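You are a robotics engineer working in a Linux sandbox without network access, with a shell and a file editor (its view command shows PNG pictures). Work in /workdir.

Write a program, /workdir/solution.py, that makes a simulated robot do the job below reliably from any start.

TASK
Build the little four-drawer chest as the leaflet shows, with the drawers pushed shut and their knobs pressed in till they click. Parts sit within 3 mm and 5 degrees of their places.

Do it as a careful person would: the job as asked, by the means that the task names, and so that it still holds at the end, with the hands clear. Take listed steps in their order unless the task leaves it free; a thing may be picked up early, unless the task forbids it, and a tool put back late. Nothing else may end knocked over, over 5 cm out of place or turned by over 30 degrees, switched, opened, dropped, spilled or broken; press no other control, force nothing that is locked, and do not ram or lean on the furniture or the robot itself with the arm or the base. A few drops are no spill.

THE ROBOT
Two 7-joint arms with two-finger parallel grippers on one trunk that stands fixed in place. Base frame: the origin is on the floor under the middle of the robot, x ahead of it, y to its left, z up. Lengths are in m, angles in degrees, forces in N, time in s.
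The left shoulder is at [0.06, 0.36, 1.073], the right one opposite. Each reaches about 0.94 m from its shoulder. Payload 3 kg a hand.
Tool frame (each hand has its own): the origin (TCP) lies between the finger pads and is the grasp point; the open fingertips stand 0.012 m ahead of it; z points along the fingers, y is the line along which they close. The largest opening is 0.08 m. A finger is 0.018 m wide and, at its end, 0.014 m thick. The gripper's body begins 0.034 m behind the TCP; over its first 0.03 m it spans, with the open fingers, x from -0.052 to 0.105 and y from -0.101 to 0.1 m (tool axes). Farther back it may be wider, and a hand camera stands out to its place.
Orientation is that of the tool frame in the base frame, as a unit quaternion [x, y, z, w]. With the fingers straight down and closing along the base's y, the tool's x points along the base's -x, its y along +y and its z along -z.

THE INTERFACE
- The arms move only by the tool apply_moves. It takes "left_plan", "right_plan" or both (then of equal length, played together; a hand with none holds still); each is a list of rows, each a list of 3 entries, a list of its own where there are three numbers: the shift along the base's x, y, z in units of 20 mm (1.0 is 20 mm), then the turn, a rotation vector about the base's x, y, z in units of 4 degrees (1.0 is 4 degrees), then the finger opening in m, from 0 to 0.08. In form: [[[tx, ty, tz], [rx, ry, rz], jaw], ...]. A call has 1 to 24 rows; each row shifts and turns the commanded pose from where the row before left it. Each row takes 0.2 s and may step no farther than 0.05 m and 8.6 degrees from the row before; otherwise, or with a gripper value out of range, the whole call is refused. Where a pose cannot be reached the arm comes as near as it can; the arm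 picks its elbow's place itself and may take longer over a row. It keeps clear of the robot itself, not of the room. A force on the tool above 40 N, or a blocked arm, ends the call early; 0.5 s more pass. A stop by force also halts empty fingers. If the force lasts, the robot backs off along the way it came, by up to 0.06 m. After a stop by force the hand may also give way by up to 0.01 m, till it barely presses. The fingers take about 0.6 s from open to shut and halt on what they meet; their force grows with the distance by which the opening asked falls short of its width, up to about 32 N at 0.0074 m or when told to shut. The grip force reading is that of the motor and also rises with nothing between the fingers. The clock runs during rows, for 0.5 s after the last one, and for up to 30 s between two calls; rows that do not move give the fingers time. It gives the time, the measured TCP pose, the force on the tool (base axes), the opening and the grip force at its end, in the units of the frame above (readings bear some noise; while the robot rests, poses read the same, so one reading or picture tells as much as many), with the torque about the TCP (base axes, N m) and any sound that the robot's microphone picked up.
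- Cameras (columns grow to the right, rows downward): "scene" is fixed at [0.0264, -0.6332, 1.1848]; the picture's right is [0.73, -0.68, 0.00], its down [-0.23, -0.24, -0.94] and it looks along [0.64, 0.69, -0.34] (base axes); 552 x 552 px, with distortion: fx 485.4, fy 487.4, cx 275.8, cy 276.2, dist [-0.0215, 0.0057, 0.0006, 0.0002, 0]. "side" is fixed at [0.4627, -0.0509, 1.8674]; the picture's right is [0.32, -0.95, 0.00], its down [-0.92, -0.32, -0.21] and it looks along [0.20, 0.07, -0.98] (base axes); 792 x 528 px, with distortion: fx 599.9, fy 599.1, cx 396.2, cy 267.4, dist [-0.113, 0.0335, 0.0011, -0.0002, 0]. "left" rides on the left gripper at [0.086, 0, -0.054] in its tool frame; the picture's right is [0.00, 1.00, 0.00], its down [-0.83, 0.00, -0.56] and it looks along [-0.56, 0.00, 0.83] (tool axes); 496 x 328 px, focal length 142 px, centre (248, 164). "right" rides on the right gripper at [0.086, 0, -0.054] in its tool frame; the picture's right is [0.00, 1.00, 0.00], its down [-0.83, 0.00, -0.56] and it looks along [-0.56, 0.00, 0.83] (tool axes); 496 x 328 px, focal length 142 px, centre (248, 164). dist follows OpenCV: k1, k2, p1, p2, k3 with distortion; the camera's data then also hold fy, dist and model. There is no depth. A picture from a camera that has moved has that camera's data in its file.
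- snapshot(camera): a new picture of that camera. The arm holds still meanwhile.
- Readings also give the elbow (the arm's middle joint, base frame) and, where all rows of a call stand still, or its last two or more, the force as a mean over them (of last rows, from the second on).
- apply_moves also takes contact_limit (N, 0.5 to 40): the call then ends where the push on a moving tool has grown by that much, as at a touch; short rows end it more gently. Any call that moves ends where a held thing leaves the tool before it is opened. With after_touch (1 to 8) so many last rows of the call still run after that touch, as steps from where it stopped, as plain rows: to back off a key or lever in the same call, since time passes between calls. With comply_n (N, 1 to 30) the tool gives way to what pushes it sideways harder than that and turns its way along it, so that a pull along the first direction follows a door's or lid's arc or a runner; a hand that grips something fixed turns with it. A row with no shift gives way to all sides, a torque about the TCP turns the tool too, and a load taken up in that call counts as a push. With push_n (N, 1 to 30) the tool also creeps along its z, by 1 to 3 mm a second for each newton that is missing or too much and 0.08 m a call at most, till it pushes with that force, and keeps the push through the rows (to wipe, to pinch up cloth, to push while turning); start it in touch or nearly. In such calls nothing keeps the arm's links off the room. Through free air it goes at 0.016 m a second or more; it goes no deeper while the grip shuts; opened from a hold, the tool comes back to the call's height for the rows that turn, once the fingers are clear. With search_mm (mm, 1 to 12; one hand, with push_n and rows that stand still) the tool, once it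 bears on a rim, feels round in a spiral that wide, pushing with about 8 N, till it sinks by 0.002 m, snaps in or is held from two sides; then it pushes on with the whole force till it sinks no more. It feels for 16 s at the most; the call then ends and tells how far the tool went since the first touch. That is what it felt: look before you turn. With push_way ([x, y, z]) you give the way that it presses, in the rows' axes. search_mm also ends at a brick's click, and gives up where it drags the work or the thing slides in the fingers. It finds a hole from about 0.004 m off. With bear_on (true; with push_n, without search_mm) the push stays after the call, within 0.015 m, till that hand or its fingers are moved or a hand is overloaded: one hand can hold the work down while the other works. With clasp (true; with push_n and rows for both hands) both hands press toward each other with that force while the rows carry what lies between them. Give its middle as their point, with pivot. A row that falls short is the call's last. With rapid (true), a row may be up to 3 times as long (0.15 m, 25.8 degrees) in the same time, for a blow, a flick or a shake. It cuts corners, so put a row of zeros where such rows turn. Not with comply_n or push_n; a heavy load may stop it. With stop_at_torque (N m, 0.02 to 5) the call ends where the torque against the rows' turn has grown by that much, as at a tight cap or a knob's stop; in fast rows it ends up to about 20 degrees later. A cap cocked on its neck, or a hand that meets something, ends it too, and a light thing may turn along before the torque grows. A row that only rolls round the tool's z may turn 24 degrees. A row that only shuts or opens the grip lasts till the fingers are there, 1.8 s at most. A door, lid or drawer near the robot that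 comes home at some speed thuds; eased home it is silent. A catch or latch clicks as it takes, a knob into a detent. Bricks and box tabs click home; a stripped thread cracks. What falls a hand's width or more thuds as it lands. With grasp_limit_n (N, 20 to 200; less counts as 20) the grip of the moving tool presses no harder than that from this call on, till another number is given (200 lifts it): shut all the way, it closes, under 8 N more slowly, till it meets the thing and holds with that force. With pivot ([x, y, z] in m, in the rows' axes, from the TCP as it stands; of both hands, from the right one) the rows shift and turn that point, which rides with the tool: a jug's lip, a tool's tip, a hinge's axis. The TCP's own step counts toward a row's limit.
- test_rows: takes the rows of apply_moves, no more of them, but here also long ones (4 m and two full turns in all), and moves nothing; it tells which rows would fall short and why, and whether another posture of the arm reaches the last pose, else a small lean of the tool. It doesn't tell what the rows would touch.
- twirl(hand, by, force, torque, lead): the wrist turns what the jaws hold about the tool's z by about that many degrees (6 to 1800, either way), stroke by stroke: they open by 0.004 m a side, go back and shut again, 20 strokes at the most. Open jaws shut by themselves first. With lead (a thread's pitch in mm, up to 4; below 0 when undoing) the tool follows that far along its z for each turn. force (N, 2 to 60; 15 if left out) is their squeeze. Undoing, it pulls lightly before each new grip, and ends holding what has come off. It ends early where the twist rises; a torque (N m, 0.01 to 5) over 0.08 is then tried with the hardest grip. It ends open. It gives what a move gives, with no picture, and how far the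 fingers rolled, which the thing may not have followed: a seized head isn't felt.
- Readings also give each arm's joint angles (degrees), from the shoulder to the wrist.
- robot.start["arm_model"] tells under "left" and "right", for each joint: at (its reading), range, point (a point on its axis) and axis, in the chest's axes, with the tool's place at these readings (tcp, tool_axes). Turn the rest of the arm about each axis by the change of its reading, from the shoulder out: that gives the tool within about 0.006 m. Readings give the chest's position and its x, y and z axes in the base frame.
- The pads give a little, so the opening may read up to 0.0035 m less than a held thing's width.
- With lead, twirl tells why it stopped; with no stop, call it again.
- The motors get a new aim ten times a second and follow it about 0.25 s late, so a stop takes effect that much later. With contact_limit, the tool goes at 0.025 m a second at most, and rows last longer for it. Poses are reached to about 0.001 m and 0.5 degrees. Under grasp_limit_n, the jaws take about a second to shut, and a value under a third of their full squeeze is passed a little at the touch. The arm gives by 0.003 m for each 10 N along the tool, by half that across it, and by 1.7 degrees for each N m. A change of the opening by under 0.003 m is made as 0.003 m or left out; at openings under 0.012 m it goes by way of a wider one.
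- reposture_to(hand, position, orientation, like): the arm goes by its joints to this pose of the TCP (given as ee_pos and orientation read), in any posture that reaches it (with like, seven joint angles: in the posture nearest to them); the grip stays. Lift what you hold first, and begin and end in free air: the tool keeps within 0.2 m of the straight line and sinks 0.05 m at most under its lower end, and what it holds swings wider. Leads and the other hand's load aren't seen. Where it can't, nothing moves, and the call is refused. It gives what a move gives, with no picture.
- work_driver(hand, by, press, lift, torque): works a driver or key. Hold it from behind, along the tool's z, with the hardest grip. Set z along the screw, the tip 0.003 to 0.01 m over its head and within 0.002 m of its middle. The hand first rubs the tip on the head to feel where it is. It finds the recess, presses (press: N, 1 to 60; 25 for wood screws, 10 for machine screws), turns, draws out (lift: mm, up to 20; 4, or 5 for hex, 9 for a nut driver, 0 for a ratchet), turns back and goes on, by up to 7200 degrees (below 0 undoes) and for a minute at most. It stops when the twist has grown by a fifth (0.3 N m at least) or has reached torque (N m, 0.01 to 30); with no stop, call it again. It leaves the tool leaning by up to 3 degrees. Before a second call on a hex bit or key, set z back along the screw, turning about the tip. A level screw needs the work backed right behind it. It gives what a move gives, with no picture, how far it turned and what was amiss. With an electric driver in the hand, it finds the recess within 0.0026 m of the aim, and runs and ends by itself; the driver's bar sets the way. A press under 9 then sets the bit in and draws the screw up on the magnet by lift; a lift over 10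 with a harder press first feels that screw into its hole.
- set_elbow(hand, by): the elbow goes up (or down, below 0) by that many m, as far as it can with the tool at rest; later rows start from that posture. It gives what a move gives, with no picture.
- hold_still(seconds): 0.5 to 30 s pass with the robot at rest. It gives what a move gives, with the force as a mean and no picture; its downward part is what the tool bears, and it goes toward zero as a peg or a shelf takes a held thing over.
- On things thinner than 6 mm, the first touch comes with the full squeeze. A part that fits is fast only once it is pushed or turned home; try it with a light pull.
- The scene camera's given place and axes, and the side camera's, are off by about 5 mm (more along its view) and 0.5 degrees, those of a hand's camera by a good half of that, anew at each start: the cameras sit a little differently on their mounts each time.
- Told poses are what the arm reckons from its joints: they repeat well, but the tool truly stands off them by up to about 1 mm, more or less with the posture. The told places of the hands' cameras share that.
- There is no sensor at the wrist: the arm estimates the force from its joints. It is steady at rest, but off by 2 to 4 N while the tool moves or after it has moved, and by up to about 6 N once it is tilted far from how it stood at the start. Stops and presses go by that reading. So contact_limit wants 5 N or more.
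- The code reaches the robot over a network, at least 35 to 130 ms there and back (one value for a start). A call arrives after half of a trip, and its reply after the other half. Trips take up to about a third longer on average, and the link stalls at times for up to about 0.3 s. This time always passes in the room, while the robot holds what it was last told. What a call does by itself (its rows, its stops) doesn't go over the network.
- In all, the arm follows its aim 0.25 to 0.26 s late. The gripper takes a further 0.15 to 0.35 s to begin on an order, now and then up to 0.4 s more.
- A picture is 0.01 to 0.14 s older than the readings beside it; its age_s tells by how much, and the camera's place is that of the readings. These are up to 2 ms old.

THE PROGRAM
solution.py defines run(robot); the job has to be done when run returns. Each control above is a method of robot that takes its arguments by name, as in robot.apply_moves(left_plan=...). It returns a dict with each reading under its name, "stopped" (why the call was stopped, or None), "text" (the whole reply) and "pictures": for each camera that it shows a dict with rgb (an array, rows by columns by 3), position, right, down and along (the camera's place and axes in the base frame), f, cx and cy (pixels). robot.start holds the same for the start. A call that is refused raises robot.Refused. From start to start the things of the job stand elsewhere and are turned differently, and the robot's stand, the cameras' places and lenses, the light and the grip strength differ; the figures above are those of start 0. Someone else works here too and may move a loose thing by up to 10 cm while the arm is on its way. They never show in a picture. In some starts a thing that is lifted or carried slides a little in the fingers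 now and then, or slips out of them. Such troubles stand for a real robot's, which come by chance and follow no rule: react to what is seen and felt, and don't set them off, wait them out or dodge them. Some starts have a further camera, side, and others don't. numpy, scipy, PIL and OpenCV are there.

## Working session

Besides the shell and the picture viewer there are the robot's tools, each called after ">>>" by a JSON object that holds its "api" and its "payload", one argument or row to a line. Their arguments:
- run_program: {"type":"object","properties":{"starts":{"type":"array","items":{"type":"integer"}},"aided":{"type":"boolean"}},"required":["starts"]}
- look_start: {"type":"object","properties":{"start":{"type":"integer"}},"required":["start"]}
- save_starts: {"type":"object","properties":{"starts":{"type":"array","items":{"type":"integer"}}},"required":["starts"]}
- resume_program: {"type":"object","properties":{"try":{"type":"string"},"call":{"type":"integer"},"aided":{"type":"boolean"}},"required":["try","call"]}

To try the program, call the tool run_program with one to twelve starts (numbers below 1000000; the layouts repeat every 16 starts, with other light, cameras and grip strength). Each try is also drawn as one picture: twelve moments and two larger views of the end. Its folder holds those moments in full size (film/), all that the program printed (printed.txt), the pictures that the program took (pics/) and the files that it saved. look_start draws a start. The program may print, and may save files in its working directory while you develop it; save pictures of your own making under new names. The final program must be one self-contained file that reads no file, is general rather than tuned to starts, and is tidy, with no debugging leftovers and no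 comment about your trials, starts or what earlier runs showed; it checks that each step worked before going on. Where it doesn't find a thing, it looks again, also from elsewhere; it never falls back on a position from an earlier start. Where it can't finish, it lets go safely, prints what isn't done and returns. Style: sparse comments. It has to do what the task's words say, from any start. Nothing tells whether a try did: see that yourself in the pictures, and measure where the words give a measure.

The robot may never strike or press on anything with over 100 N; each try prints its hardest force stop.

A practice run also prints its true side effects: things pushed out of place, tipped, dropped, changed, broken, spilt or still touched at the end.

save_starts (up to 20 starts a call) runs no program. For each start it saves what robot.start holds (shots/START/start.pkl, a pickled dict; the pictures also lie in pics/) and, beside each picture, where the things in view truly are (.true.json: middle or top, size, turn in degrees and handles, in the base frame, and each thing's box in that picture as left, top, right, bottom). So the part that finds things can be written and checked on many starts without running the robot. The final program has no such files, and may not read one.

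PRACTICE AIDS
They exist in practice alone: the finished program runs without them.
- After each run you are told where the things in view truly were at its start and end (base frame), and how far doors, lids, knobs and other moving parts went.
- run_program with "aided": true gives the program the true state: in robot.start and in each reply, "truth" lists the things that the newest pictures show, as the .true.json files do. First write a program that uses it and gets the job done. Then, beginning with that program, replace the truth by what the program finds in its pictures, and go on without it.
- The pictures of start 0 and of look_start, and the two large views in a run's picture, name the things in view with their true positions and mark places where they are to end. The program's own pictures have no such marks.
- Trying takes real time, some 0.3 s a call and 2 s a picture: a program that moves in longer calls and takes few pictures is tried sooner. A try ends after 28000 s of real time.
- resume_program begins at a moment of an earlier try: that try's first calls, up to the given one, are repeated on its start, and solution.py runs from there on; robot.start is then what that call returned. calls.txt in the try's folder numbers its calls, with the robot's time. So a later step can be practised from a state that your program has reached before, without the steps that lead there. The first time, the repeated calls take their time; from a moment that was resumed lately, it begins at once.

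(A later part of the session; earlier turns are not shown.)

```bash
cd /workdir; cat src/d_vision.py src/d_visionb.py src/e_kin.py
```

```text
# ---------------------------------------------------------------- vision

MOUNT = frame((0.086, 0, -0.054), np.array([[0, 1, 0], [-0.8269, 0, -0.5624], [-0.5624, 0, 0.8269]]).T)
BODY_ROW = 268
FINGER_LINES = [((10.6, 2, 7.9), (10.6, 13, 7.9)), ((10.6, 8, -3.7), (10.6, 8, 5.9)),
                ((10.6, 13.1, -3.7), (10.6, 13.4, 5.9)), ((10.8, 16.6, -9.7), (11.7, 23.5, -22.2)),
                ((7.6, 8, -5.7), (-5.4, 8, -5.7)), ((-8.4, 3, -5.7), (-8.4, 8, -5.7))]


class Thing:
    """A part and its pose: in the base frame, or in the tool frame of the hand that holds it."""

    def __init__(self, name, shape, pose=None, hand=None):
        self.name, self.shape, self.pose, self.hand = name, shape, pose, hand
        self.match, self.count = 0.0, 0


class Eye:
    """A hand's camera; its mount is refined from what it sees."""

    def __init__(self, hand):
        self.hand, self.pose = hand, MOUNT.copy()


class View:
    def __init__(self, picture, eye, jaw, other_tool=None):
        self.eye, self.jaw = eye, jaw
        self.rgb = np.asarray(picture["rgb"], np.float32)
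        self.rgb = self.rgb * (100 / max(self.rgb[:BODY_ROW].mean(), 20)) ** 0.5
        axes = np.array([picture[k] for k in ("right", "down", "along")]).T
        self.tool = frame(picture["position"], Rotation.from_matrix(axes).as_matrix()) @ inv(MOUNT)
        self.tools = {hand: self.tool if hand == eye.hand else other_tool for hand in HANDS}
        self.f, self.centre = picture["f"], np.array([picture["cx"], picture["cy"]]) - 0.5
        j = jaw / 2 / MM
        finger = [(-10.5, 10.5, j, j + 16, -12, 13), (-12, 12, j + 2, j + 29, -60, -9)]
        self.fingers = np.array(finger + [(a, b, -d, -c, e, f) for a, b, c, d, e, f in finger]).reshape(-1, 3, 2) * MM

    @property
    def camera(self):
        return self.tool @ self.eye.pose

    def edge_map(self):
        return cv2.GaussianBlur(edge_map(self.rgb), (0, 0), 0.7)

    def parent(self, thing):
        return self.tools[thing.hand] if thing.hand else np.eye(4)

    def placed(self, thing):
        return self.parent(thing) @ thing.pose

    def project(self, points):
        c = move(inv(self.camera), points)
        return c[..., :2] / np.maximum(c[..., 2:], 1e-3) * self.f + self.centre

    def onto_level(self, pixels, z):
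        pixels = np.atleast_2d(pixels)
        rays = np.c_[(pixels - self.centre) / self.f, np.ones(len(pixels))] @ self.camera[:3, :3].T
        origin = self.camera[:3, 3]
        return origin + rays * (z - origin[2]) / np.minimum(rays[:, 2:], -1e-3)

    def sees(self, points, things=(), border=4):
        u, v = self.project(points).T
        seen = (u > border) & (u < self.rgb.shape[1] - 1 - border) & (v > border) & (v < BODY_ROW)
        origin = self.camera[:3, 3]
        seen[seen] = ~boxes_hide(self.fingers, self.eye.pose[:3, 3], move(inv(self.tool), points[seen]))
        for thing in things:
            if thing.pose is None or not seen.any():
                continue
            back = inv(self.placed(thing))
            eye, local = move(back, origin), move(back, points[seen])
            bounds = np.c_[thing.shape.low, thing.shape.high][None]
            hidden = boxes_hide(bounds, eye, local)
            if hidden.any():
                hidden[hidden] = thing.shape.hides(eye, local[hidden])
                seen[seen] = ~hidden
        return seen

    def sample(self, pixels, image=None):
        pixels = pixels.astype(np.float32)
        return cv2.remap(self.rgb if image is None else image, pixels[..., 0], pixels[..., 1], cv2.INTER_CUBIC,
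                         borderMode=cv2.BORDER_REPLICATE)

    def edges(self, thing, scene=(), crowd=2.0):
        """The visible edge samples of a thing: own points, pixels, pixel normals, line numbers and axes (3: none)."""
        T = self.placed(thing)
        points, tangents, outward, line = thing.shape.outline(move(inv(T), self.camera[:3, 3]))
        keep = self.sees(move(T, points + 1e-4 * outward), [thing] + [s for s in scene if s is not thing])
        points, tangents, line = points[keep], tangents[keep], line[keep]
        pixels = self.project(move(T, points))
        step = self.project(move(T, points + MM * tangents)) - pixels
        normals = unit(step)[:, ::-1] * [1, -1]
        keep = np.linalg.norm(step, axis=1) > 0.1
        if crowd and len(pixels) > 1:
            i, j = cKDTree(pixels).query_pairs(crowd + 1.5, output_type="ndarray").T
            gap = np.abs(((pixels[i] - pixels[j]) * normals[i]).sum(1))
            clash = (line[i] != line[j]) & (gap < crowd) & (np.abs((normals[i] * normals[j]).sum(1)) > 0.9)
            keep[i[clash]] = keep[j[clash]] = False
        way = np.where(np.abs(tangents).max(1) > 0.999, np.abs(tangents).argmax(1), 3)
        return points[keep], pixels[keep], normals[keep], line[keep], way[keep]

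    def find_edges(self, pixels, normals, line, reach):
        """For each sample, the offset along its normal to the likeliest picture edge, and that edge's strength."""
        offsets = np.arange(-np.ceil(reach) - 1.5, np.ceil(reach) + 1.6, 0.5)
        grid = pixels[:, None] + offsets[None, :, None] * normals[:, None]
        along = normals[:, None, ::-1] * [1, -1]
        profile = sum(self.sample(grid + s * along) for s in (-1, 0, 1)) / 3
        slope = (profile[:, 2:] - profile[:, :-2]) / (0.5 + profile.mean((1, 2), keepdims=True) / 200)
        total, count = slope.copy(), np.ones(len(slope))
        for k in (1, 2):
            same = (line[k:] == line[:-k]) & (np.linalg.norm(pixels[k:] - pixels[:-k], axis=1) < 7)
            for here, there in ((slice(k, None), slice(None, -k)), (slice(None, -k), slice(k, None))):
                total[here] += slope[there] * same[:, None, None]
                count[here] += same
        size = np.linalg.norm(total, axis=2) / count[:, None]
        before, peak, after = size[:, :-2], size[:, 1:-1], size[:, 2:]
        offsets = offsets[2:-2]
        merit = np.where((peak > before) & (peak >= after), peak ** 0.7 * np.exp(-(offsets / reach) ** 2), 0)
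        rows, best = np.arange(len(size)), merit.argmax(1)
        a, b, c = before[rows, best], peak[rows, best], after[rows, best]
        offset = offsets[best] + np.clip(0.25 * (c - a) / np.maximum(2 * b - a - c, 1e-6), -0.25, 0.25)
        return offset, np.where(merit[rows, best] > 0, b, 0)


def edge_map(image):
    """Edges as vectors: their length is the strength, up to 1, their angle twice that of the gradient."""
    soft = cv2.GaussianBlur(image, (0, 0), 0.6)
    gx, gy = (cv2.Sobel(soft, -1, dx, 1 - dx, scale=1 / 8) for dx in (1, 0))
    size = np.sqrt((gx * gx + gy * gy).sum(2)) + 1e-6
    scale = size * (size + 7 + soft.mean(2) / 14)
    return np.dstack([(gx * gx - gy * gy).sum(2), 2 * (gx * gy).sum(2)]) / scale[..., None]


def doubled(normals):
    return np.c_[normals[:, 0] ** 2 - normals[:, 1] ** 2, 2 * normals[:, 0] * normals[:, 1]]


def sigmas(x, y, z, rx, ry, rz):
    return np.r_[np.array([x, y, z]) * MM, np.radians([rx, ry, rz])]


ON_BENCH = sigmas(20, 20, 0, 0, 0, 10)


def fit(views, free, scene=(), reaches=(5, 3, 2, 1.5, 1.2), fixed=()):
    """Refines the poses of the things and eyes in free ({item: sigmas of its first guess}) from the views' edges."""
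    items = list(free)
    things = [t for t in items if isinstance(t, Thing)] + list(fixed)
    scene = list(dict.fromkeys(things + list(scene)))
    first = [item.pose.copy() for item in items]
    spread = np.concatenate([free[item] for item in items])
    prior = 1 / np.maximum(spread, 1e-8) ** 2
    for reach in reaches:
        found = []
        for view, thing in itertools.product(views, things):
            points, pixels, normals, line, way = view.edges(thing, scene)
            if len(points):
                offset, strength = view.find_edges(pixels, normals, line, reach)
                spacing = np.linalg.norm(np.gradient(pixels, axis=0), axis=1) if len(pixels) > 1 else 1
                weight = np.clip((strength - 3) / 15, 0, 1) * np.clip(spacing / 3, 0.1, 1)
                found.append((view, thing, points, pixels + offset[:, None] * normals, normals, weight, strength, way))
        for scale in (reach * 0.6, reach * 0.4, reach * 0.3):
            H = np.diag(prior)
            g = prior * np.concatenate([between(T, item.pose) for T, item in zip(first, items)])
            for view, thing, points, target, normals, weight, *_ in found:
                error, blocks = edge_errors(view, thing, points, target, normals)
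                J = np.hstack([blocks.get(item, np.zeros((len(error), 6))) for item in items])
                w = weight / (1 + (error / scale) ** 2) ** 2 / 0.7 ** 2
                H += J.T @ (J * w[:, None])
                g += J.T @ (w * error)
            for item, step in zip(items, np.linalg.solve(H, -g).reshape(-1, 6)):
                item.pose = nudged(item.pose, step)
    for thing in things:
        grade(thing, [f for f in found if f[1] is thing])
    return np.sqrt(np.diag(np.linalg.inv(H))).reshape(-1, 6)


def grade(thing, found):
    """Sets a thing's match: the share of its edges that show, with most weight on the way they show least in."""
    thing.match, thing.count = 0.0, sum(len(f[2]) for f in found)
    if found:
        hits = np.concatenate([(np.abs(edge_errors(*f[:5])[0]) < 0.7) & (f[6] > 6) for f in found])
        ways = np.concatenate([f[7] for f in found])
        shares = [hits[ways == way].mean() for way in range(4) if (ways == way).mean() > 0.15]
        thing.match = float(hits.mean() + min(shares)) / 2


def edge_errors(view, thing, points, target, normals):
    T, camera = view.placed(thing), view.camera
    world = move(T, points)
    c = move(inv(camera), world)
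    ray = c[:, :2] / c[:, 2:]
    error = ((ray * view.f + view.centre - target) * normals).sum(1)
    slope = (np.c_[normals, -(normals * ray).sum(1)] * view.f / c[:, 2:]) @ camera[:3, :3].T
    R, Q = view.parent(thing)[:3, :3], view.tool[:3, :3]
    return error, {thing: np.c_[slope @ R, np.cross(world - T[:3, 3], slope) @ R],
                   view.eye: -np.c_[slope @ Q, np.cross(world - camera[:3, 3], slope) @ Q]}


def guesses(views, thing, spread, scene=(), count=3, tries=3000):
    """The few distinct poses within spread of the thing's own whose edges fall best on those of the views."""
    steps = np.random.default_rng(0).uniform(-1, 1, (tries, 6)) * spread
    steps[0] = 0
    turns, score = Rotation.from_rotvec(steps[:, 3:]).as_matrix() @ thing.pose[:3, :3], np.zeros(tries)
    for view in views:
        points, _, normals, *_ = view.edges(thing, scene, crowd=0)
        if len(points):
            some = slice(None, None, len(points) // 150 + 1)
            placed = points[some] @ turns.transpose(0, 2, 1) + (thing.pose[:3, 3] + steps[:, :3])[:, None]
            found = view.sample(view.project(move(view.parent(thing), placed)), view.edge_map)
            score += (found * doubled(normals[some])).sum((1, 2)) * some.step
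    size, best = thing.shape.radius, []
    while len(best) < count and score.max() > -np.inf:
        best.append(steps[score.argmax()])
        score[np.linalg.norm((steps - best[-1]) * [1, 1, 1, size, size, size], axis=1) < 3 * MM] = -np.inf
    return [nudged(thing.pose, step) for step in best]


def best_fit(views, thing, poses, spread, scene=(), reaches=(3, 2, 1.2)):
    """Fits the thing from each of the poses and keeps the outcome that matches best."""
    outcomes = []
    for thing.pose in poses:
        fit(views, {thing: spread}, scene, reaches)
        outcomes.append((thing.match, thing.count, thing.pose))
    thing.match, thing.count, thing.pose = max(outcomes, key=lambda o: o[0] * o[1] / (o[1] + 10))
    return thing.match


def locate(views, thing, spread, scene=(), count=3):
    return best_fit(views, thing, guesses(views, thing, spread, scene, count), spread / 2, scene)


def calibrate_on_fingers(view):
    """Sets the camera's place on its hand from where the fingertips show in the picture."""
    wires = [np.add(line, (0, view.jaw / 2 / MM, 0)) * (1, side, 1) for line in FINGER_LINES for side in (-1, 1)]
    fingers, bare = Thing("fingers", Shape(wires=wires), np.eye(4), view.eye.hand), copy.copy(view)
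    bare.fingers = view.fingers[:0]
    starts = guesses([bare], fingers, sigmas(9, 9, 9, 0, 0, 0), tries=8000)
    if best_fit([bare], fingers, starts, sigmas(3, 3, 3, 0, 0, 0)) > 0.4:
        view.eye.pose = inv(fingers.pose) @ view.eye.pose
    return fingers.match


# ---------------------------------------------------------------- searching the bench

class Chart:
    """Views laid onto level planes over a stretch (x0, x1, y0, y1) of a frame."""

    def __init__(self, views, origin, stretch, cell=2 * MM, scene=()):
        self.views, self.origin, self.cell, self.scene = views, origin, cell, scene
        self.corner = np.array([stretch[0], stretch[2]])
        self.size = (int((stretch[1] - stretch[0]) / cell) // 4 * 4, int((stretch[3] - stretch[2]) / cell) // 4 * 4)
        self.layers = {}

    def points(self, cells, z):
        cells = np.reshape(cells, (-1, 2))
        return move(self.origin, np.c_[self.corner + cells * self.cell, np.full(len(cells), z)])

    def laid(self, view, z, image=None):
        """The view's picture on the plane, and per cell a weight that grows with its sharpness."""
        c = move(inv(view.camera), self.points([(0, 1), (1, 0), (0, 0)], z))
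        lens = np.array([[view.f, 0, view.centre[0]], [0, view.f, view.centre[1]], [0, 0, 1]])
        picture = cv2.warpPerspective(view.rgb if image is None else image, lens @ (c - [c[2], c[2], 0 * c[2]]).T,
                                      self.size[::-1], flags=cv2.INTER_LINEAR | cv2.WARP_INVERSE_MAP)
        coarse = np.mgrid[1.5:self.size[0]:4, 1.5:self.size[1]:4].transpose(1, 2, 0)
        points = self.points(coarse, z)
        ray = view.camera[:3, 3] - points
        weight = view.sees(points, self.scene, 8) * (np.maximum(ray[:, 2], 0) / (ray ** 2).sum(1)) ** 3
        return picture, cv2.resize(weight.reshape(coarse.shape[:2]).astype(np.float32), self.size[::-1])

    def blend(self, z, feature, floor=10.0):
        total = count = 0
        for view in self.views:
            picture, weight = self.laid(view, z)
            total, count = total + feature(picture) * weight[..., None], count + weight[..., None]
        return total / (count + floor)

    def spectrum(self, z):
        level = int(round(z / (2 * MM)))
        if level not in self.layers:
            edges = cv2.GaussianBlur(self.blend(level * 2 * MM, edge_map), (0, 0), 0.7)
            self.layers[level] = fft.fft2(-edges[..., 0] + 1j * edges[..., 1], self.padded)
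        return self.layers[level]

    @property
    def padded(self):
        return tuple(fft.next_fast_len(n + 60) for n in self.size)

    def scan(self, shape, rest, yaws, count):
        """The best places (score, pose) for a shape that lies as rest tells, by its upper edges."""
        eye = move(inv(rest), UP * 10)
        points, tangents, outward, _ = shape.outline(eye)
        keep = ~shape.hides(eye, points + 2e-4 * outward) & (np.abs(tangents @ rest[2, :3]) < 0.5)
        keep &= outward @ rest[2, :3] > -0.1
        points, normals = move(rest, points[keep]), tangents[keep] @ rest[:2, :3].T
        bins = np.round((points[:, 2] - points[:, 2].max()) / (7 * MM))
        groups = [bins == b for b in np.unique(bins) if (bins == b).mean() > 0.12]
        spots, angles = points[:, 0] + 1j * points[:, 1], -(normals[:, 0] + 1j * normals[:, 1]) ** 2
        best, best_yaw = np.full(self.size, -1.0), np.zeros(self.size)
        for yaw in yaws:
            spin, product = np.exp(1j * np.radians(yaw)), 0
            for group in groups:
                cells, stamp = spots[group] * spin / self.cell, np.zeros(self.padded, np.complex64)
                np.add.at(stamp, (np.round(cells.real).astype(int), np.round(cells.imag).astype(int)),
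                          angles[group] * spin ** 2)
                product = product + self.spectrum(np.median(points[group, 2])) * fft.fft2(stamp).conj()
            score = fft.ifft2(product).real[:self.size[0], :self.size[1]] / sum(g.sum() for g in groups)
            best_yaw[score > best] = yaw
            best = np.maximum(best, score)
        return [(best[i, j], frame(self.points((i, j), 0)[0], self.origin[:3, :3]) @ turn("z", best_yaw[i, j]) @ rest)
                for i, j in peaks(best, 9, count)]


def peaks(score, width, count):
    cells = np.argwhere((score == ndimage.maximum_filter(score, width)) & (score > 0))
    return cells[np.argsort(-score[tuple(cells.T)])[:count]]


def greenness(rgb):
    r, g, b = np.log(cv2.GaussianBlur(rgb, (0, 0), 0.8) + 5).transpose(2, 0, 1)
    signs = [(2 * g - r - b - 0.1) / 0.12, (g - r + 0.04) / 0.06, (g - b) / 0.04, (g - 3.6) / 0.3]
    return np.clip(np.min(signs, 0), 0, 1)[..., None]


def find_mat(views, z):
    """The frame at the middle of the mat's front edge, x pointing into the bench; None if no mat shows."""
    chart = Chart(views, np.eye(4), (-0.1, 1.3, -1.1, 1.1), 5 * MM)
    green = ndimage.binary_opening(chart.blend(z, greenness, 0.3)[..., 0] > 0.5)
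    labels, _ = ndimage.label(ndimage.binary_dilation(green, iterations=5))
    sizes = np.bincount(labels[green], minlength=1)
    if sizes.max() * chart.cell ** 2 < 0.01:
        return None
    points = chart.points(np.argwhere(green & (labels == sizes.argmax())), z)
    bearing, options = np.degrees(np.arctan2(*points.mean(0)[1::-1])), []
    for yaw in bearing + np.arange(-40, 40.1, 0.5):
        x, y, _ = move(turn("z", -yaw), points).T
        front = np.percentile(x, 0.3)
        middle = np.percentile(y, [1, 99]).mean()
        options.append((np.exp((front - np.maximum(x, front)) / 0.02).sum(), turn("z", yaw) @ frame((front, middle, z))))
    return max(options, key=lambda o: o[0])[1]


def bench_height(views, mat):
    """The level at which the views agree best on the mat's outline."""
    chart = Chart(views, mat, (-0.2, 0.5, -0.4, 0.4), 4 * MM)
    outlines = [greenness(view.rgb)[..., 0] for view in views]
    levels, scores = np.arange(-0.15, 0.15, 4 * MM), []
    for z in levels:
        laid = [chart.laid(view, z, outline) for view, outline in zip(views, outlines)]
        maps = np.array([(g - cv2.GaussianBlur(g, (0, 0), 2)) * (w > 1) for g, w in laid])
        scores.append((maps.sum(0) ** 2).sum() / ((maps ** 2).sum() + 1e-6))
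    return mat[2, 3] + levels[np.argmax(scores)]

# ---------------------------------------------------------------- kinematics

class Chain:
    """An arm's joints, from the robot's own arm model."""

    def __init__(self, model, chest):
        self.points = move(chest, np.array(model["point"]))
        self.axes = unit(np.array(model["axis"])) @ chest[:3, :3].T
        self.zero = np.radians(model["at"])
        self.limits = np.radians(model["range"])
        self.tool = chest @ frame(model["tcp"], Rotation.from_matrix(np.array(model["tool_axes"]).T).as_matrix())
        self.shoulder = self.points[1]
        self.cross = np.array([np.cross(np.eye(3), a) for a in self.axes])

    def forward(self, q):
        """For postures (n, 7) in radians: the tool's axes and place, and each joint's point and axis."""
        R, p = np.tile(np.eye(3), (len(q), 1, 1)), np.zeros((len(q), 3))
        points, axes = [], []
        for point, axis, K, a in zip(self.points, self.axes, self.cross, (q - self.zero).T[..., None, None]):
            points.append(R @ point + p)
            axes.append(R @ axis)
            R = R @ (np.eye(3) + np.sin(a) * K + (1 - np.cos(a)) * (K @ K))
            p = points[-1] - R @ point
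        return R @ self.tool[:3, :3], R @ self.tool[:3, 3] + p, np.stack(points, 1), np.stack(axes, 1)

    def solve(self, T, q, rounds):
        """Postures near q (n, 7) that reach T, eased off the joints' limits, and which of them do."""
        low, high = self.limits[:, 0] + 0.45, self.limits[:, 1] - 0.45
        for left in range(rounds, -7, -1):
            R, p, points, axes = self.forward(q)
            error = np.c_[T[:3, 3] - p, 0.3 * Rotation.from_matrix(T[:3, :3] @ R.transpose(0, 2, 1)).as_rotvec()]
            size = np.linalg.norm(error, axis=1)
            if left == -6 or left < 3 and ((size < 1e-3) | (size > 0.02)).all():
                return q, size < 2e-3, points
            J = np.concatenate([np.cross(axes, p[:, None] - points), 0.3 * axes], 2)
            ease = 0.1 * (np.clip(q, low, high) - q - 0.1 * q * (np.arange(7) == 2))[:, None] * (left > 2)
            error = error * np.minimum(1, 0.12 / (size + 1e-9))[:, None] - (ease @ J)[:, 0]
            step = J @ np.linalg.solve(J.transpose(0, 2, 1) @ J + 2e-4 * np.eye(6), error[..., None])
            q = np.clip(q + step[..., 0] + ease[:, 0], *self.limits.T)

    def margin(self, q):
        """Degrees left to the nearest joint limit or to the stretched elbow."""
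        return np.degrees(np.minimum(np.minimum(q - self.limits[:, 0], self.limits[:, 1] - q).min(1),
                                     q[:, 3] - np.radians(27)))
```

```bash
cd /workdir; cat src/f_arm.py src/g_world.py src/h_mover.py
```

```text
# ---------------------------------------------------------------- arms

OPEN = 0.08
DOWN = np.diag([-1.0, 1.0, -1.0, 1.0])


class Trouble(Exception):
    """A step went wrong; missing is the part that has to be looked for again, if any."""

    def __init__(self, message, missing=None):
        super().__init__(message)
        self.missing = missing


def tool_at(p, heading, tilt=0, flip=False):
    """Fingers down, leaning by tilt toward heading; the camera is behind them, or ahead if flipped."""
    return frame(p) @ turn("z", heading) @ turn("y", -tilt) @ turn("z", 180 * flip) @ DOWN


def raised(T, dz):
    return shifted(T, UP * dz)


def at_height(T, z):
    return raised(T, z - T[2, 3])


def sampled(poses, length, degrees):
    """The poses with more of them in between, at most so far apart."""
    dense = [poses[0]]
    for A, B in zip(poses, poses[1:]):
        off, angle = apart(A, B)
        count, d = int(np.ceil(max(off / length, angle / degrees))), between(A, B)
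        dense += [nudged(A, d * (i + 1) / count) for i in range(count)]
    return dense


class Arm:
    def __init__(self, robot, hand, state):
        self.robot, self.hand, self.state = robot, hand, state
        chest = frame(state["chest position"], np.array(state["chest axes"]).T)
        self.chain = Chain(state["arm_model"][hand], chest)
        self.eye = Eye(hand)
        self.jaw = OPEN
        self.other = self.held = self.grip_used = None
        self.clicks = 0

    def reading(self, name):
        return np.array(self.state[f"{self.hand}_{name}"])

    @property
    def pose(self):
        return frame(self.reading("ee_pos"), Rotation.from_quat(self.reading("orientation")).as_matrix())

    @property
    def force(self):
        return self.reading("wrist_force")

    @property
    def width(self):
        return float(self.reading("gripper_width"))

    @property
    def joints(self):
        return np.radians(self.reading("joint angles"))

    def call(self, control, **arguments):
        reply = getattr(self.robot, control)(**arguments)
        self.state.update(reply)
        self.clicks += bool(re.search("heard:.*(snap|click)", reply["text"]))
        if self.held and ("left the tool" in (reply["stopped"] or "") or self.width < 2 * MM):
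            part, self.held = self.held, None
            part.pose, part.hand = self.pose @ part.pose, None
            raise Trouble(f"the {part.name} slipped out of the fingers", part)
        return reply

    def row(self, step):
        return [[float(v) / 0.02 for v in step[:3]], [float(v) / 4 for v in np.degrees(step[3:])], float(self.jaw)]

    def play(self, steps, **options):
        steps = steps or [np.zeros(6)]
        for i in range(0, len(steps), 24):
            reply = self.call("apply_moves", **{self.hand + "_plan": [self.row(s) for s in steps[i:i + 24]]}, **options)
            if reply["stopped"]:
                break
        return reply

    def steps(self, poses, pace, start=None):
        """Eased steps through the poses, each at most pace long."""
        steps, here = [], self.pose if start is None else start
        for T in poses:
            d = between(here, T)
            size = max(np.linalg.norm(d[:3]) / pace, np.degrees(np.linalg.norm(d[3:])) / 8)
            if size < 1e-3 and len(poses) > 1:
                continue
            share = np.ones(max(1, int(np.ceil(size))))
            if len(share) > 1:
                share = np.r_[0.35, share[1:], 0.65, 0.25]
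            steps += [d * s for s in share / share.sum()] + [np.zeros(6)] * int(size > 1)
            here = T
        return steps

    def go(self, *poses, pace=0.04, jaw=None, **options):
        if jaw is not None:
            self.jaw = jaw
        return self.play(self.steps(poses, pace), **options)

    def shift(self, d, pace=0.015, **options):
        rows = max(1, int(np.ceil(np.linalg.norm(d) / pace)))
        return self.play([np.r_[d / rows, 0, 0, 0]] * rows, **options)

    def feel(self, d, limit=6):
        """Moves by d unless the hand touches something first; tells whether it did."""
        return bool(self.shift(d, 0.005, contact_limit=limit)["stopped"])

    def press(self, way, force, rows=4, **options):
        self.rest(rows, push_n=force, push_way=[float(v) for v in way], **options)

    def rest(self, rows=2, **options):
        return self.play([np.zeros(6)] * rows, **options)

    def settle(self, T, within=0.5 * MM, tries=4):
        for _ in range(tries):
            off, angle = apart(self.pose, T)
            if off < within and angle < 0.3:
                break
            self.play([between(self.pose, T) * 0.8, np.zeros(6)] if off < 0.01 and angle < 5 else self.steps([T], 0.02))

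    def grip(self, jaw, **options):
        self.jaw = jaw
        self.rest(1, **options)
        return self.width

    def look(self):
        picture = self.robot.snapshot(camera=self.hand)["pictures"][self.hand]
        return View(picture, self.eye, self.width, self.other.pose)

    def can_follow(self, *poses):
        chain = (self.pose,) + poses
        rows = [self.row(between(A, B)) for A, B in zip(chain, poses)]
        return "fall short" not in self.robot.test_rows(**{self.hand + "_plan": rows})["text"]

    def reposture(self, T, like):
        return self.call("reposture_to", hand=self.hand, position=T[:3, 3].tolist(),
                         orientation=Rotation.from_matrix(T[:3, :3]).as_quat().tolist(), like=np.degrees(like).tolist())


def make_arms(robot):
    state = dict(robot.start)
    left, right = (Arm(robot, hand, state) for hand in HANDS)
    left.other, right.other = right, left
    return left, right



# ---------------------------------------------------------------- the bench and what is on it

FACING = turn("z", -90)
GOOD = 0.5
DOWEL_SEATS = [mm(x, 0, 104) for x in (-PITCH, PITCH)]
DRAWER_SEATS = [mm(x, -3.5, z) for z in (22, 73) for x in (-PITCH / 2, PITCH / 2)]
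KNOB_SEAT = mm(0, -52, 22)


class Part(Thing):
    """A part of the chest; seat is its pose on the plinth, home its pose on the rack or board that holds it."""

    def __init__(self, name, shape, seat=None, holder=None, home=None):
        super().__init__(name, shape)
        self.seat, self.holder, self.home = seat, holder, home
        self.fitted, self.origin = False, None


class World:
    def __init__(self):
        self.bench, self.leaflet = Thing("bench", BENCH), Thing("leaflet", BENCH)
        self.rack, self.board = rack, board = Thing("rack", RACK), Thing("board", BOARD)
        self.chest = Part("plinth", PLINTH)
        self.panels = [Part("left side panel", LEFT_SIDE, mm(-PITCH, 3, 14), rack, mm(-99, -82, 9)),
                       Part("right side panel", RIGHT_SIDE, mm(PITCH, 3, 14), rack, mm(31, -82, 9)),
                       Part("middle panel", MIDDLE, mm(0, -3.5, 14), rack, mm(-34, -85, 9)),
                       Part("back panel", BACK, mm(0, 47.3, 22), rack, mm(106, -70, 9) @ turn("z", 90))]
        self.dowels = [Part("dowel", DOWEL) for _ in DOWEL_SEATS]
        self.top = Part("top", TOP, mm(0, 0, 118))
        self.drawers = [Part("drawer", DRAWER, None, board, mm(x, 47, 9)) for x in COLUMNS]
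        self.knobs = [Part("knob", KNOB, None, board, mm(x - 0.6, -79, 18)) for x in COLUMNS]
        self.parts = [self.chest, *self.panels, *self.dowels, self.top, *self.drawers, *self.knobs]
        self.walls = joined([(PLINTH, np.eye(4))] + [(part.shape, part.seat) for part in self.panels])
        self.carcass = joined([(self.walls, np.eye(4)), (TOP, self.top.seat)])

    @property
    def level(self):
        return self.bench.pose[2, 3]

    @property
    def scene(self):
        """Everything with a known pose that can hide something."""
        return [t for t in [self.rack, self.board] + self.parts if t.pose is not None]

    def obstacles(self, *but):
        return [t for t in self.scene + [self.bench, self.leaflet] if t.pose is not None and not t.hand and t not in but]

    def ground(self, point):
        """The height of the flat surface under a point."""
        for plate in (self.rack, self.board):
            p = move(inv(plate.pose), point)
            if (np.abs(p[:2]) < plate.shape.high[:2]).all():
                return plate.pose[2, 3] + 9 * MM
        return self.level

    def stood(self, pose, shape):
        """The pose raised or lowered till the shape rests on the surface under its middle."""
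        return raised(pose, self.ground(move(pose, shape.middle)) - move(pose, shape.points)[:, 2].min())

    def vacant(self, part, pose, margin=-2.5 * MM):
        return not any(touch(part.shape, pose, t.shape, t.pose, margin) for t in self.obstacles(part, self.leaflet))

    def attach(self, part, seat):
        """Notes the part as fitted. Those of the carcass become one shape with the plinth."""
        part.seat, part.fitted, part.hand = seat, True, None
        if part.holder is not self.board:
            part.pose = None
            built = [(p.shape, p.seat) for p in self.parts if p.fitted and p.holder is not self.board]
            self.chest.shape = joined([(PLINTH, np.eye(4))] + built)
        self.follow_chest()

    def follow_chest(self):
        for part in self.drawers + self.knobs:
            if part.fitted:
                part.pose = self.chest.pose @ part.seat

    def chart(self, views, scene=()):
        return Chart(views, self.bench.pose, (-0.04, 0.42, -0.56, 0.56), scene=scene)

    def choose(self, views, thing, poses, spread=ON_BENCH, enough=GOOD):
        """Gives the thing the best matching of the poses, or none."""
        outcomes = [(0.0, None)]
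        for pose in poses:
            thing.pose = pose
            nearest = sorted(views, key=lambda v: np.linalg.norm(v.camera[:3, 3] - pose[:3, 3]))[:4]
            fit(nearest, {thing: spread}, self.scene, (3, 2, 1.2))
            outcomes.append((thing.match * thing.count / (thing.count + 15), thing.pose))
        thing.match, thing.pose = max(outcomes, key=lambda o: o[0])
        if thing.match < enough:
            thing.pose = None
        return thing.pose is not None

    def find_fixtures(self, views):
        """Finds rack and board, each as one shape with the parts that it holds."""
        chart, found = self.chart(views), []
        for plate in (self.rack, self.board):
            stored = [(part.shape, part.home) for part in self.parts if part.holder is plate]
            loaded = Thing(plate.name, joined([(plate.shape, np.eye(4))] + stored, 3))
            poses = [T for _, T in chart.scan(loaded.shape, np.eye(4), np.arange(-115, -64, 1.5), 3)]
            self.choose(views, loaded, poses, sigmas(20, 20, 5, 0, 0, 10), 0.3)
            found.append(loaded)
        if all(loaded.pose is not None for loaded in found):
            self.rack.pose, self.board.pose = (loaded.pose for loaded in found)
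            self.set_level((self.rack.pose[2, 3] + self.board.pose[2, 3]) / 2)
            return True

    def set_level(self, z):
        self.bench.pose = at_height(self.bench.pose, z)
        for thing in self.scene:
            thing.pose = self.stood(thing.pose, thing.shape) if thing in self.parts else at_height(thing.pose, z)

    def find_leaflet(self, views):
        """The leaflet as steps that lean back from its white foot."""
        chart = Chart(views, self.bench.pose, (0.28, 0.46, -0.56, 0.56), 4 * MM, self.scene)
        light = chart.blend(0, lambda picture: picture.min(2, keepdims=True), 0.1)[..., 0]
        white = ndimage.binary_opening(light > 0.75 * np.percentile(light, 96), iterations=2)
        cells = chart.corner + np.argwhere(white & (white.sum(1, keepdims=True) > 25)) * chart.cell
        if len(cells):
            front, y = cells[:, 0].min(), np.median(cells[:, 1])
            boxes = [(front + 0.3 * z, 0.6, y - 0.33, y + 0.33, z, z + 0.03) for z in np.arange(0, 0.3, 0.03)]
            self.leaflet.shape, self.leaflet.pose = Shape(np.array(boxes) / MM, step=12), self.bench.pose

    def find_by_edges(self, views, part):
        chart, poses = self.chart(views), []
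        for lift in (0, 9):
            for score, T in chart.scan(part.shape, mm(0, 0, lift), np.arange(0, 180, 3), 12):
                if abs(self.ground(T[:3, 3]) - T[2, 3]) < 2 * MM and self.vacant(part, T, -5 * MM):
                    poses.append((score, T))
        poses = [T @ turn("z", a) for _, T in sorted(poses, key=lambda p: -p[0])[:3] for a in (0, 180)]
        return self.choose(views, part, poses)

    def find_dowel(self, views, dowel):
        disc = cv2.getStructuringElement(cv2.MORPH_ELLIPSE, (9, 9))

        def streak(picture):
            warmth = np.log((picture[..., 0] + 15) / (picture[..., 2] + 15))
            return np.clip(cv2.morphologyEx(cv2.GaussianBlur(warmth, (0, 0), 1), cv2.MORPH_TOPHAT, disc), 0, 0.2)[..., None]

        chart = self.chart(views, [t for t in self.scene if t in self.parts])
        score = cv2.GaussianBlur(np.minimum(*(chart.blend(z, streak) for z in (0.016, 0.027))), (0, 0), 1)
        score -= np.maximum(*(cv2.morphologyEx(score, cv2.MORPH_OPEN, np.ones(n)) for n in ((1, 13), (13, 1))))
        poses = [self.stood(frame(p), DOWEL) for p in chart.points(peaks(score, 7, 80), 0)]
        poses = [T for T in poses if self.vacant(dowel, raised(T, 4 * MM), 3 * MM)]
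        return self.choose(views, dowel, poses[:3], sigmas(9, 9, 0, 0, 0, 0), 0.4)

    def find(self, views, part):
        return self.find_dowel(views, part) if part.shape is DOWEL else self.find_by_edges(views, part)

    def take_stock(self, views, eyes):
        """Finds the parts, then refines them together with the cameras. Returns those not found."""
        stored = [part for part in self.parts if part.holder]
        for part in stored:
            part.pose = part.holder.pose @ part.home
        for part in (self.chest, self.top):
            self.find_by_edges(views, part)
        for lift in (2, 2, 0):
            free = {thing: sigmas(2, 2, lift, 0, 0, 1) for thing in self.scene}
            fit(views, free | {eye: sigmas(1, 1, 1, 0.3, 0.3, 0.3) for eye in eyes}, reaches=(2, 1.2))
            sunk = [p.pose[2, 3] - self.stood(p.pose, p.shape)[2, 3] for p in self.scene if p in self.parts]
            self.set_level((self.rack.pose[2, 3] + self.board.pose[2, 3]) / 2 + np.median(sunk))
        for dowel in self.dowels:
            self.find_dowel(views, dowel)
        self.find_leaflet(views)
        return [part for part in self.parts if part.pose is None]


# ---------------------------------------------------------------- moving among the things

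REST_POSTURE = np.radians([0, -6, 0, 130, 0, 55, 0])
HAND_BODY = [(-24, 24, -105, 105, -106, -33), (-55, -20, -19, 19, -83, -39), (20, 90, -15, 15, -101, -60),
             (74, 96, -14, 14, -62, -45), (80, 107, -14, 14, -80, -57), (-48, 48, -48, 48, -230, -106)]


@functools.lru_cache(None)
def hand_shape(jaw_mm):
    j = jaw_mm / 2
    finger = [(-9, 9, j, j + 14.5, -6, 12.4), (-10.5, 10.5, j + 2, j + 20, -14, -6), (-11, 11, j + 6, j + 26, -36, -14)]
    return Shape(finger + [(a, b, -d, -c, e, f) for a, b, c, d, e, f in finger] + HAND_BODY, step=4)


def hand_at(T, jaw):
    return Thing("hand", hand_shape(round(jaw / MM)), T)


def clear(poses, jaw, things, margin=MM, held=None):
    """Whether the hand, and what it holds, keeps off the things at all these poses."""
    movers = [hand_at(np.eye(4), jaw)] + [held] * bool(held)
    return not any(touch(m.shape, T @ m.pose, t.shape, t.pose, margin) for T in poses for m in movers for t in things)


def in_range(arm, poses):
    return all(np.linalg.norm(move(T, (0, 0, -0.21)) - arm.chain.shoulder) < 0.81 for T in poses)


class Mover:
    """Picks arms, postures and routes. An option is (arm, the tool poses it has to follow, a note for the caller)."""

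    def __init__(self, robot):
        self.robot, self.world, self.arms = robot, World(), make_arms(robot)
        self.steadying = None

    def obstacles(self, arm, *but):
        other = arm.other
        return self.world.obstacles(*but) + [hand_at(other.pose, other.jaw)] * (other is self.steadying)

    def nearest_arms(self, *poses):
        return sorted(self.arms, key=lambda arm: max(np.linalg.norm(T[:3, 3] - arm.chain.shoulder) for T in poses))

    def home(self, arm):
        heading, (x, y, _) = yaw_of(self.world.bench.pose), arm.chain.shoulder
        return flat(x, y, self.world.level + 0.33, heading) @ tool_at((0.34, 0.17 * np.sign(y), 0), 0)

    def aloft(self, arm, T):
        """A pose over T that is high enough, and far enough from the leaflet, for the arm to change its posture."""
        bench = self.world.bench.pose
        x, y, _ = move(inv(bench), T[:3, 3])
        if arm.other is self.steadying:
            y = (y + move(inv(bench), self.home(arm)[:3, 3])[1]) / 2
        return frame(move(bench, (min(x, 0.1), y, 0.32)), T[:3, :3])

    def route(self, arm, B):
        """The lowest way to B that keeps clear of things: up, across and down."""
        A, things, bench = arm.pose, self.obstacles(arm), self.world.bench.pose
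        d = between(A, B)
        corners = [nudged(A, np.r_[axis * (axis @ d[:3]), d[3:] / 2]) for axis in bench[:3, :2].T]
        low, jaw = max(A[2, 3], B[2, 3]), max(arm.jaw, arm.width)
        for margin in (0.011, 0.002):
            for z in np.arange(low, max(low + 0.01, self.world.level + 0.42), 0.012):
                if z > low + 0.01 and not clear([at_height(A, z), at_height(B, z)], jaw, things, 0):
                    break
                for via in [[]] + [[corner] for corner in corners]:
                    legs = [at_height(T, z) for T in [A, *via, B]]
                    if clear(sampled(legs, 0.015, 8), jaw, things, margin, arm.held):
                        return legs + [B]
        raise Trouble("no free way for the hand")

    def travel(self, arm, T, jaw=None):
        arm.go(*self.route(arm, T), pace=0.03 if arm.held else 0.045, jaw=jaw)
        off, angle = apart(arm.pose, T)
        if off > 0.006 or angle > 3:
            raise Trouble(f"the {arm.hand} hand did not get to its place")

    def retire(self, arm):
        home = self.home(arm)
        if arm is self.steadying or apart(arm.pose, home)[0] < 0.03:
            return
        way = self.route(arm, home)
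        if arm.can_follow(*way):
            arm.go(*way, pace=0.045)
        elif not arm.held:
            self.reposture(arm, home, REST_POSTURE)

    def reposture(self, arm, T, like):
        arm.go(*self.route(arm, self.aloft(arm, arm.pose)), pace=0.045)
        try:
            arm.reposture(T, like)
        except self.robot.Refused:
            return False
        return True

    def ease(self, arm, poses, q):
        """For each posture at the first pose: its least margin, in degrees, while it follows the poses."""
        things = [t for t in self.world.obstacles(self.world.leaflet)]
        worst = np.full(len(q), 25.0)
        for T in sampled(poses, 0.08, 20)[1:] or poses:
            alive = worst > 0
            if not alive.any():
                break
            q = q.copy()
            q[alive], reached, joints = arm.chain.solve(T, q[alive], 5)
            forearm = np.linspace(joints[:, 3], joints[:, 5], 4, axis=1)
            room = np.min([t.shape.distance(move(inv(t.pose), forearm)) for t in things], (0, 2)) - 0.07
            elbow = joints[:, 3, 2] - arm.chain.shoulder[2] + 0.06
            worst[alive] = np.min([worst[alive], arm.chain.margin(q[alive]), room * 500, elbow * 200], 0) * reached
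        return worst

    def postures(self, arm, poses):
        """Postures at the first pose from which the arm can follow the poses, the easiest first."""
        if not in_range(arm, poses):
            return []
        seeds = np.random.default_rng(0).uniform(*arm.chain.limits.T, (32, 7)) * (0.3, 0.5, 0.2, 1, 1, 0.8, 1)
        seeds[:, 0] += np.arctan2(*(poses[0][:2, 3] - arm.chain.shoulder[:2])[::-1])
        q, reached, _ = arm.chain.solve(poses[0], seeds, 30)
        q = q[reached]
        ease = self.ease(arm, poses[:1] + poses, q)
        kept = []
        for i in np.argsort(10 * np.abs(q[:, 2]) + 2 * np.abs(q[:, 4]) - ease):
            if ease[i] > 3 and all(np.abs(q[i] - other).max() > 0.5 for other in kept):
                kept.append(q[i])
        return kept

    def choose(self, options):
        """The first option that its arm can follow, after a change of posture if need be; None if there is none."""
        later = []
        for option in options:
            arm, poses, _ = option
            if not in_range(arm, poses):
                continue
            top = max(arm.pose[2, 3], self.world.level + 0.22)
            way = [at_height(arm.pose, top), at_height(poses[0], top)] + poses
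            if self.ease(arm, [arm.pose] + way, arm.joints[None])[0] > 3:
                self.retire(arm.other)
                if arm.can_follow(*way):
                    return option
            later.append(option)
            if len(later) % 6 == 0 and (option := self.choose_posture(later[-6:])):
                return option
        return self.choose_posture(later[len(later) // 6 * 6:])

    def choose_posture(self, options):
        for option in options:
            arm, poses, _ = option
            high = self.aloft(arm, poses[0])
            way = [at_height(poses[0], self.world.level + 0.22)] + poses
            for q in [] if arm.held else self.postures(arm, [high] + way)[:2]:
                self.retire(arm.other)
                if self.reposture(arm, high, q) and arm.can_follow(*way):
                    return option
```

```bash
cd /workdir; cat src/i_seer.py src/j_handler.py
```

```text
# ---------------------------------------------------------------- looking

# Places of the hand over the bench: x, y, z, heading, tilt.
SURVEY = [(0.14, 0.27, 0.21, 0, 0), (0.17, 0.20, 0.21, -70, 0), (0.17, 0.30, 0.21, 70, 0), (0.22, 0.25, 0.21, 0, 20),
          (0.13, 0.03, 0.21, 0, 0), (0.20, 0.00, 0.19, -50, 15), (0.20, -0.02, 0.19, 50, 15),
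          (0.17, -0.20, 0.17, 0, 0), (0.20, -0.19, 0.17, 70, 0), (0.23, -0.30, 0.17, 0, 15), (0.20, -0.34, 0.17, -70, 0)]
STANDING = sigmas(3, 3, 0.7, 0, 0, 2)
HELD = sigmas(1.5, 0.3, 1.5, 0.5, 1.5, 0.3)


class Seer(Mover):
    def views_from(self, places):
        views = []
        for x, y, z, heading, tilt in places:
            poses = [self.world.bench.pose @ tool_at((x, y, z + dz), heading, tilt) for dz in (0, 0.05, 0.1)]
            option = self.choose((arm, [T], None) for T in poses for arm in self.nearest_arms(T)
                                 if arm is not self.steadying and not arm.held
                                 and clear([T], OPEN, self.obstacles(arm), 0.015))
            if option:
                arm, (T,), _ = option
                self.travel(arm, T, OPEN)
                views.append(arm.look())
        return views

    def find_bench(self):
        views = [View(self.robot.start["pictures"][arm.hand], arm.eye, arm.width, arm.other.pose) for arm in self.arms]
        for view in views:
            calibrate_on_fingers(view)
        level = min(arm.chain.shoulder[2] for arm in self.arms) - 0.29
        for bearing in (0, -45, 45):
            mat = find_mat(views, level)
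            self.world.bench.pose = turn("z", bearing) @ frame((0.5, 0, level)) if mat is None else mat
            views += self.views_from([(0, -0.1, 0.25, 0, 0), (0.13, 0.1, 0.25, 0, 0)])
            mat = find_mat(views, level)
            if mat is not None:
                self.world.bench.pose = find_mat(views, bench_height(views, mat))
                return
        raise Trouble("the work mat was not found")

    def survey(self):
        world, views = self.world, []
        for offset in ((0, 0, 0, 0, 0), (-0.04, 0.05, 0.02, 0, 0), (0, -0.06, 0, -20, 0)):
            views += self.views_from(np.add(SURVEY, offset))
            if world.find_fixtures(views):
                break
        else:
            raise Trouble("rack and board were not found")
        for part in world.take_stock(views, [arm.eye for arm in self.arms]):
            self.search(part)

    def search(self, part):
        """Looks for a part round the place where it was last known, then all over the bench."""
        rounds, views, last = [SURVEY, np.add(SURVEY, (-0.03, 0.06, -0.04, 20, 0))], [], part.pose
        if last is not None:
            x, y, _ = move(inv(self.world.bench.pose), last[:3, 3])
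            x = np.clip(x, 0.05, 0.22)
            rounds.insert(0, [(x, y, 0.16, heading, 10) for heading in (-60, 0, 60)])
        for places in rounds:
            part.pose = last
            views += self.views_from(places)
            if self.world.find(views, part):
                return
        raise Trouble(f"the {part.name} was not found")

    def sight(self, view, thing, reach=0.006, enough=GOOD):
        """Refines the pose of a thing that stands on something; returns by how much it was off."""
        before, scene = thing.pose, self.world.scene
        for size in (reach, 0.025):
            thing.pose = before
            spread = np.r_[size, size, 0, 0, 0, min(0.5 * size / thing.shape.radius, 0.3)]
            if best_fit([view], thing, guesses([view], thing, spread, scene) + [before], STANDING, scene) > enough:
                self.world.follow_chest()
                return np.linalg.norm(thing.pose[:3, 3] - before[:3, 3])
        thing.pose = before
        raise Trouble(f"the {thing.name} is not where it was", thing)

    def sight_held(self, view, part):
        """Measures how the part lies between the fingers, where it may have slid."""
        before, scene = part.pose, self.world.scene
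        best_fit([view], part, [before], HELD, scene)
        outcomes = [(part.match + 0.08, part.pose)]
        for spread in (sigmas(5, 0, 5, 0, 6, 0), sigmas(14, 0, 14, 0, 20, 0)):
            if max(o[0] for o in outcomes) < 0.8:
                part.pose = before
                outcomes.append((best_fit([view], part, guesses([view], part, spread, scene), HELD, scene), part.pose))
        part.match, part.pose = max(outcomes, key=lambda o: o[0])


# ---------------------------------------------------------------- picking up and putting down

# The tool's pose in the part's frame, the opening to come with, and the width read when it is held.
Grip = namedtuple("Grip", "pose jaw width")
FRONT_TILT = 47


def grips(point, headings, tilts, jaw, width, flip=False):
    return [Grip(tool_at(np.array(point) * MM, heading, tilt, flip), jaw * MM, width * MM)
            for tilt in tilts for heading in headings]


PANEL_GRIPS = grips((0, 0, 90), (90, -90), (0, 15, 28), 32, 12)
BACK_GRIPS = [grip for x in (-34, 34) for grip in grips((x, 0, 87.5), (0, 180), (0, 12), 22, 6)]
DOWEL_GRIPS = grips((0, 0, 33), range(0, 360, 30), (0, 20, 36), 24, 7)
TOP_GRIPS = grips((0, 0, 33), (0, 180), (0, 20, 35), 40, 14)
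DRAWER_GRIPS = grips((0, -43.5, 41), (90,), (FRONT_TILT,), 59, 54, True)
KNOB_GRIPS = grips((0, -11, 9.3), (90,), (FRONT_TILT,), 30, 16.5, True)
SHIFTING_GRIPS = {DRAWER: grips((0, -42, 44), (0, 180), (0, 15), 26, 9),
                  KNOB: grips((0, -6.7, 7), (90, -90), (0, 20), 30, 16.5)
                  + grips((0, 0, 8), (0, 180), (0, 15), 38, 25.4)}


def backed(T, height):
    """The tool drawn back along its fingers till it is so much higher."""
    return shifted(T, T[:3, 2] * height / T[2, 2])


def lifted(take):
    """Where the tool takes a thing first: up, and a hand that leans far also back, from under what overhangs it."""
    return backed(raised(take, 0.012), 0.03 * (take[2, 2] > -0.72))


class Handler(Seer):
    def carries(self, parts, grips, ref, ways):
        """Options for taking one of the parts along one of the ways, which are its poses in the frame of ref."""
        for part, grip, way in itertools.product(parts, grips, ways):
            take, put = part.pose @ grip.pose, [ref.pose @ X @ grip.pose for X in way]
            top = max(take[2, 3] + 0.11, put[0][2, 3])
            poses = [backed(take, 0.055), take, lifted(take), at_height(lifted(take), top), at_height(put[0], top), *put]
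            for arm in self.nearest_arms(take, put[-1]):
                if arm is not self.steadying and in_range(arm, poses):
                    taking = [raised(poses[0], 0.08)] + poses[:4]
                    if (clear(sampled(taking[2::-1] + taking[1:], 0.015, 9), grip.jaw, self.obstacles(arm))
                            and clear(sampled(poses[4:], 0.015, 9), grip.jaw, self.obstacles(arm, part))):
                        yield arm, poses, (part, grip, way)

    def fetch(self, parts, grips, ref, ways):
        """Picks up one of the parts; returns the arm and the way that suits its grip, or None."""
        option = self.choose(self.carries(parts, grips, ref, ways))
        if option:
            arm, _, (part, grip, way) = option
            self.grasp(arm, part, grip)
            return arm, way

    def grasp(self, arm, part, grip):
        def take():
            return part.pose @ grip.pose

        hover = move(part.pose, part.shape.points)[:, 2].max() - take()[2, 3] + 0.022
        arm.jaw, planned = grip.jaw, part.pose
        self.travel(arm, backed(take(), max(hover + 0.02, 0.055)))
        for _ in range(4):
            moved = self.sight(arm.look(), part)
            if apart(planned, part.pose)[0] > 0.012:
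                raise Trouble(f"the {part.name} has been moved")
            if moved < 1.5 * MM and arm.pose[2, 3] < take()[2, 3] + hover + 0.01:
                break
            arm.go(backed(take(), hover), pace=0.02)
        arm.settle(backed(take(), hover))
        if arm.feel(between(arm.pose, take())[:3]) and arm.pose[2, 3] > take()[2, 3] + 2.5 * MM:
            raise Trouble(f"the fingers met something on their way to the {part.name}", part)
        arm.settle(take())
        arm.grip(0)
        arm.rest()
        if abs(arm.width - grip.width) > 3 * MM:
            arm.grip(grip.jaw)
            raise Trouble(f"the fingers missed the {part.name}", part)
        arm.grip_used, arm.held, part.origin = grip, part, part.pose
        part.pose, part.hand = inv(grip.pose), arm.hand
        taken = arm.pose
        arm.go(raised(taken, 0.012), lifted(taken), pace=0.008)

    def release(self, arm, away):
        part, arm.held = arm.held, None
        part.pose, part.hand = arm.pose @ part.pose, None
        arm.grip(arm.grip_used.jaw)
        arm.rest(1)
        arm.shift(away, 0.01)

    def tool_for(self, arm, pose):
        return pose @ inv(arm.held.pose)

    def gap(self, arm, pose):
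        """How far the held part is from a pose, along that pose's axes."""
        return (inv(pose) @ arm.pose @ arm.held.pose)[:3, 3]

    def align(self, arm, ref, X):
        """Brings the held part to X in the frame of ref, as the hand's camera sees the two."""
        part, chest = arm.held, self.world.chest
        for look in range(4):
            view = arm.look()
            self.sight_held(view, part)
            if self.sight(view, chest, 0.003, 0.4) > 0.012:
                raise Trouble("the chest has been moved")
            if ref is not chest:
                fit([view], {ref: sigmas(0.7, 0.7, 0.1, 0, 0, 0.5)}, self.world.scene, (2, 1.2))
            goal = self.tool_for(arm, ref.pose @ X)
            off, angle = apart(arm.pose, goal)
            if look and off < 0.6 * MM and angle < 0.7:
                break
            arm.settle(goal, 0.3 * MM, 5)

    def lower(self, arm, seat, depth):
        """Lowers the held part into its seat on the chest, which it enters so far above it."""
        part, chest = arm.held, self.world.chest
        self.travel(arm, self.tool_for(arm, raised(chest.pose @ seat, depth + 0.014)))
        for _ in range(3):
            self.align(arm, chest, raised(seat, depth + 0.008))
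            goal = chest.pose @ seat
            arm.settle(self.tool_for(arm, raised(goal, depth + 0.002)), 0.3 * MM, 5)
            arm.feel(-UP * (depth + 0.005))
            if self.gap(arm, goal)[2] > 3.5 * MM:
                arm.press(-UP, 10, 2, search_mm=3)
            if 1.5 * MM < self.gap(arm, goal)[2] < depth - 3 * MM:
                arm.feel(-UP * (self.gap(arm, goal)[2] + 0.004), 15)
            arm.press(-UP, 10, 3)
            self.sight_held(arm.look(), part)
            if np.abs(self.gap(arm, goal)).max() < 2.5 * MM:
                self.release(arm, UP * 0.04)
                self.world.attach(part, seat)
                return
            arm.shift(UP * (depth + 0.008 - self.gap(arm, goal)[2]), 0.006)
        raise Trouble(f"the {part.name} does not go into its seat")

    def set_down(self, arm, pose):
        part = arm.held
        self.travel(arm, self.tool_for(arm, raised(pose, 0.015)))
        self.sight_held(arm.look(), part)
        arm.settle(self.tool_for(arm, raised(pose, 0.008)))
        arm.feel(-UP * 0.011, 5)
        self.release(arm, UP * 0.04)
        part.pose = pose
        self.sight(arm.look(), part)

    def relocate(self, parts, grips, places):
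        """Sets one of the parts down at one of the places."""
        bench = self.world.bench
        ways = [[inv(bench.pose) @ raised(T, 0.015), inv(bench.pose) @ T] for T in places]
        for way in ways:
            taken = self.fetch(parts, grips, bench, [way])
            if taken:
                self.set_down(taken[0], bench.pose @ way[-1])
                return True
```

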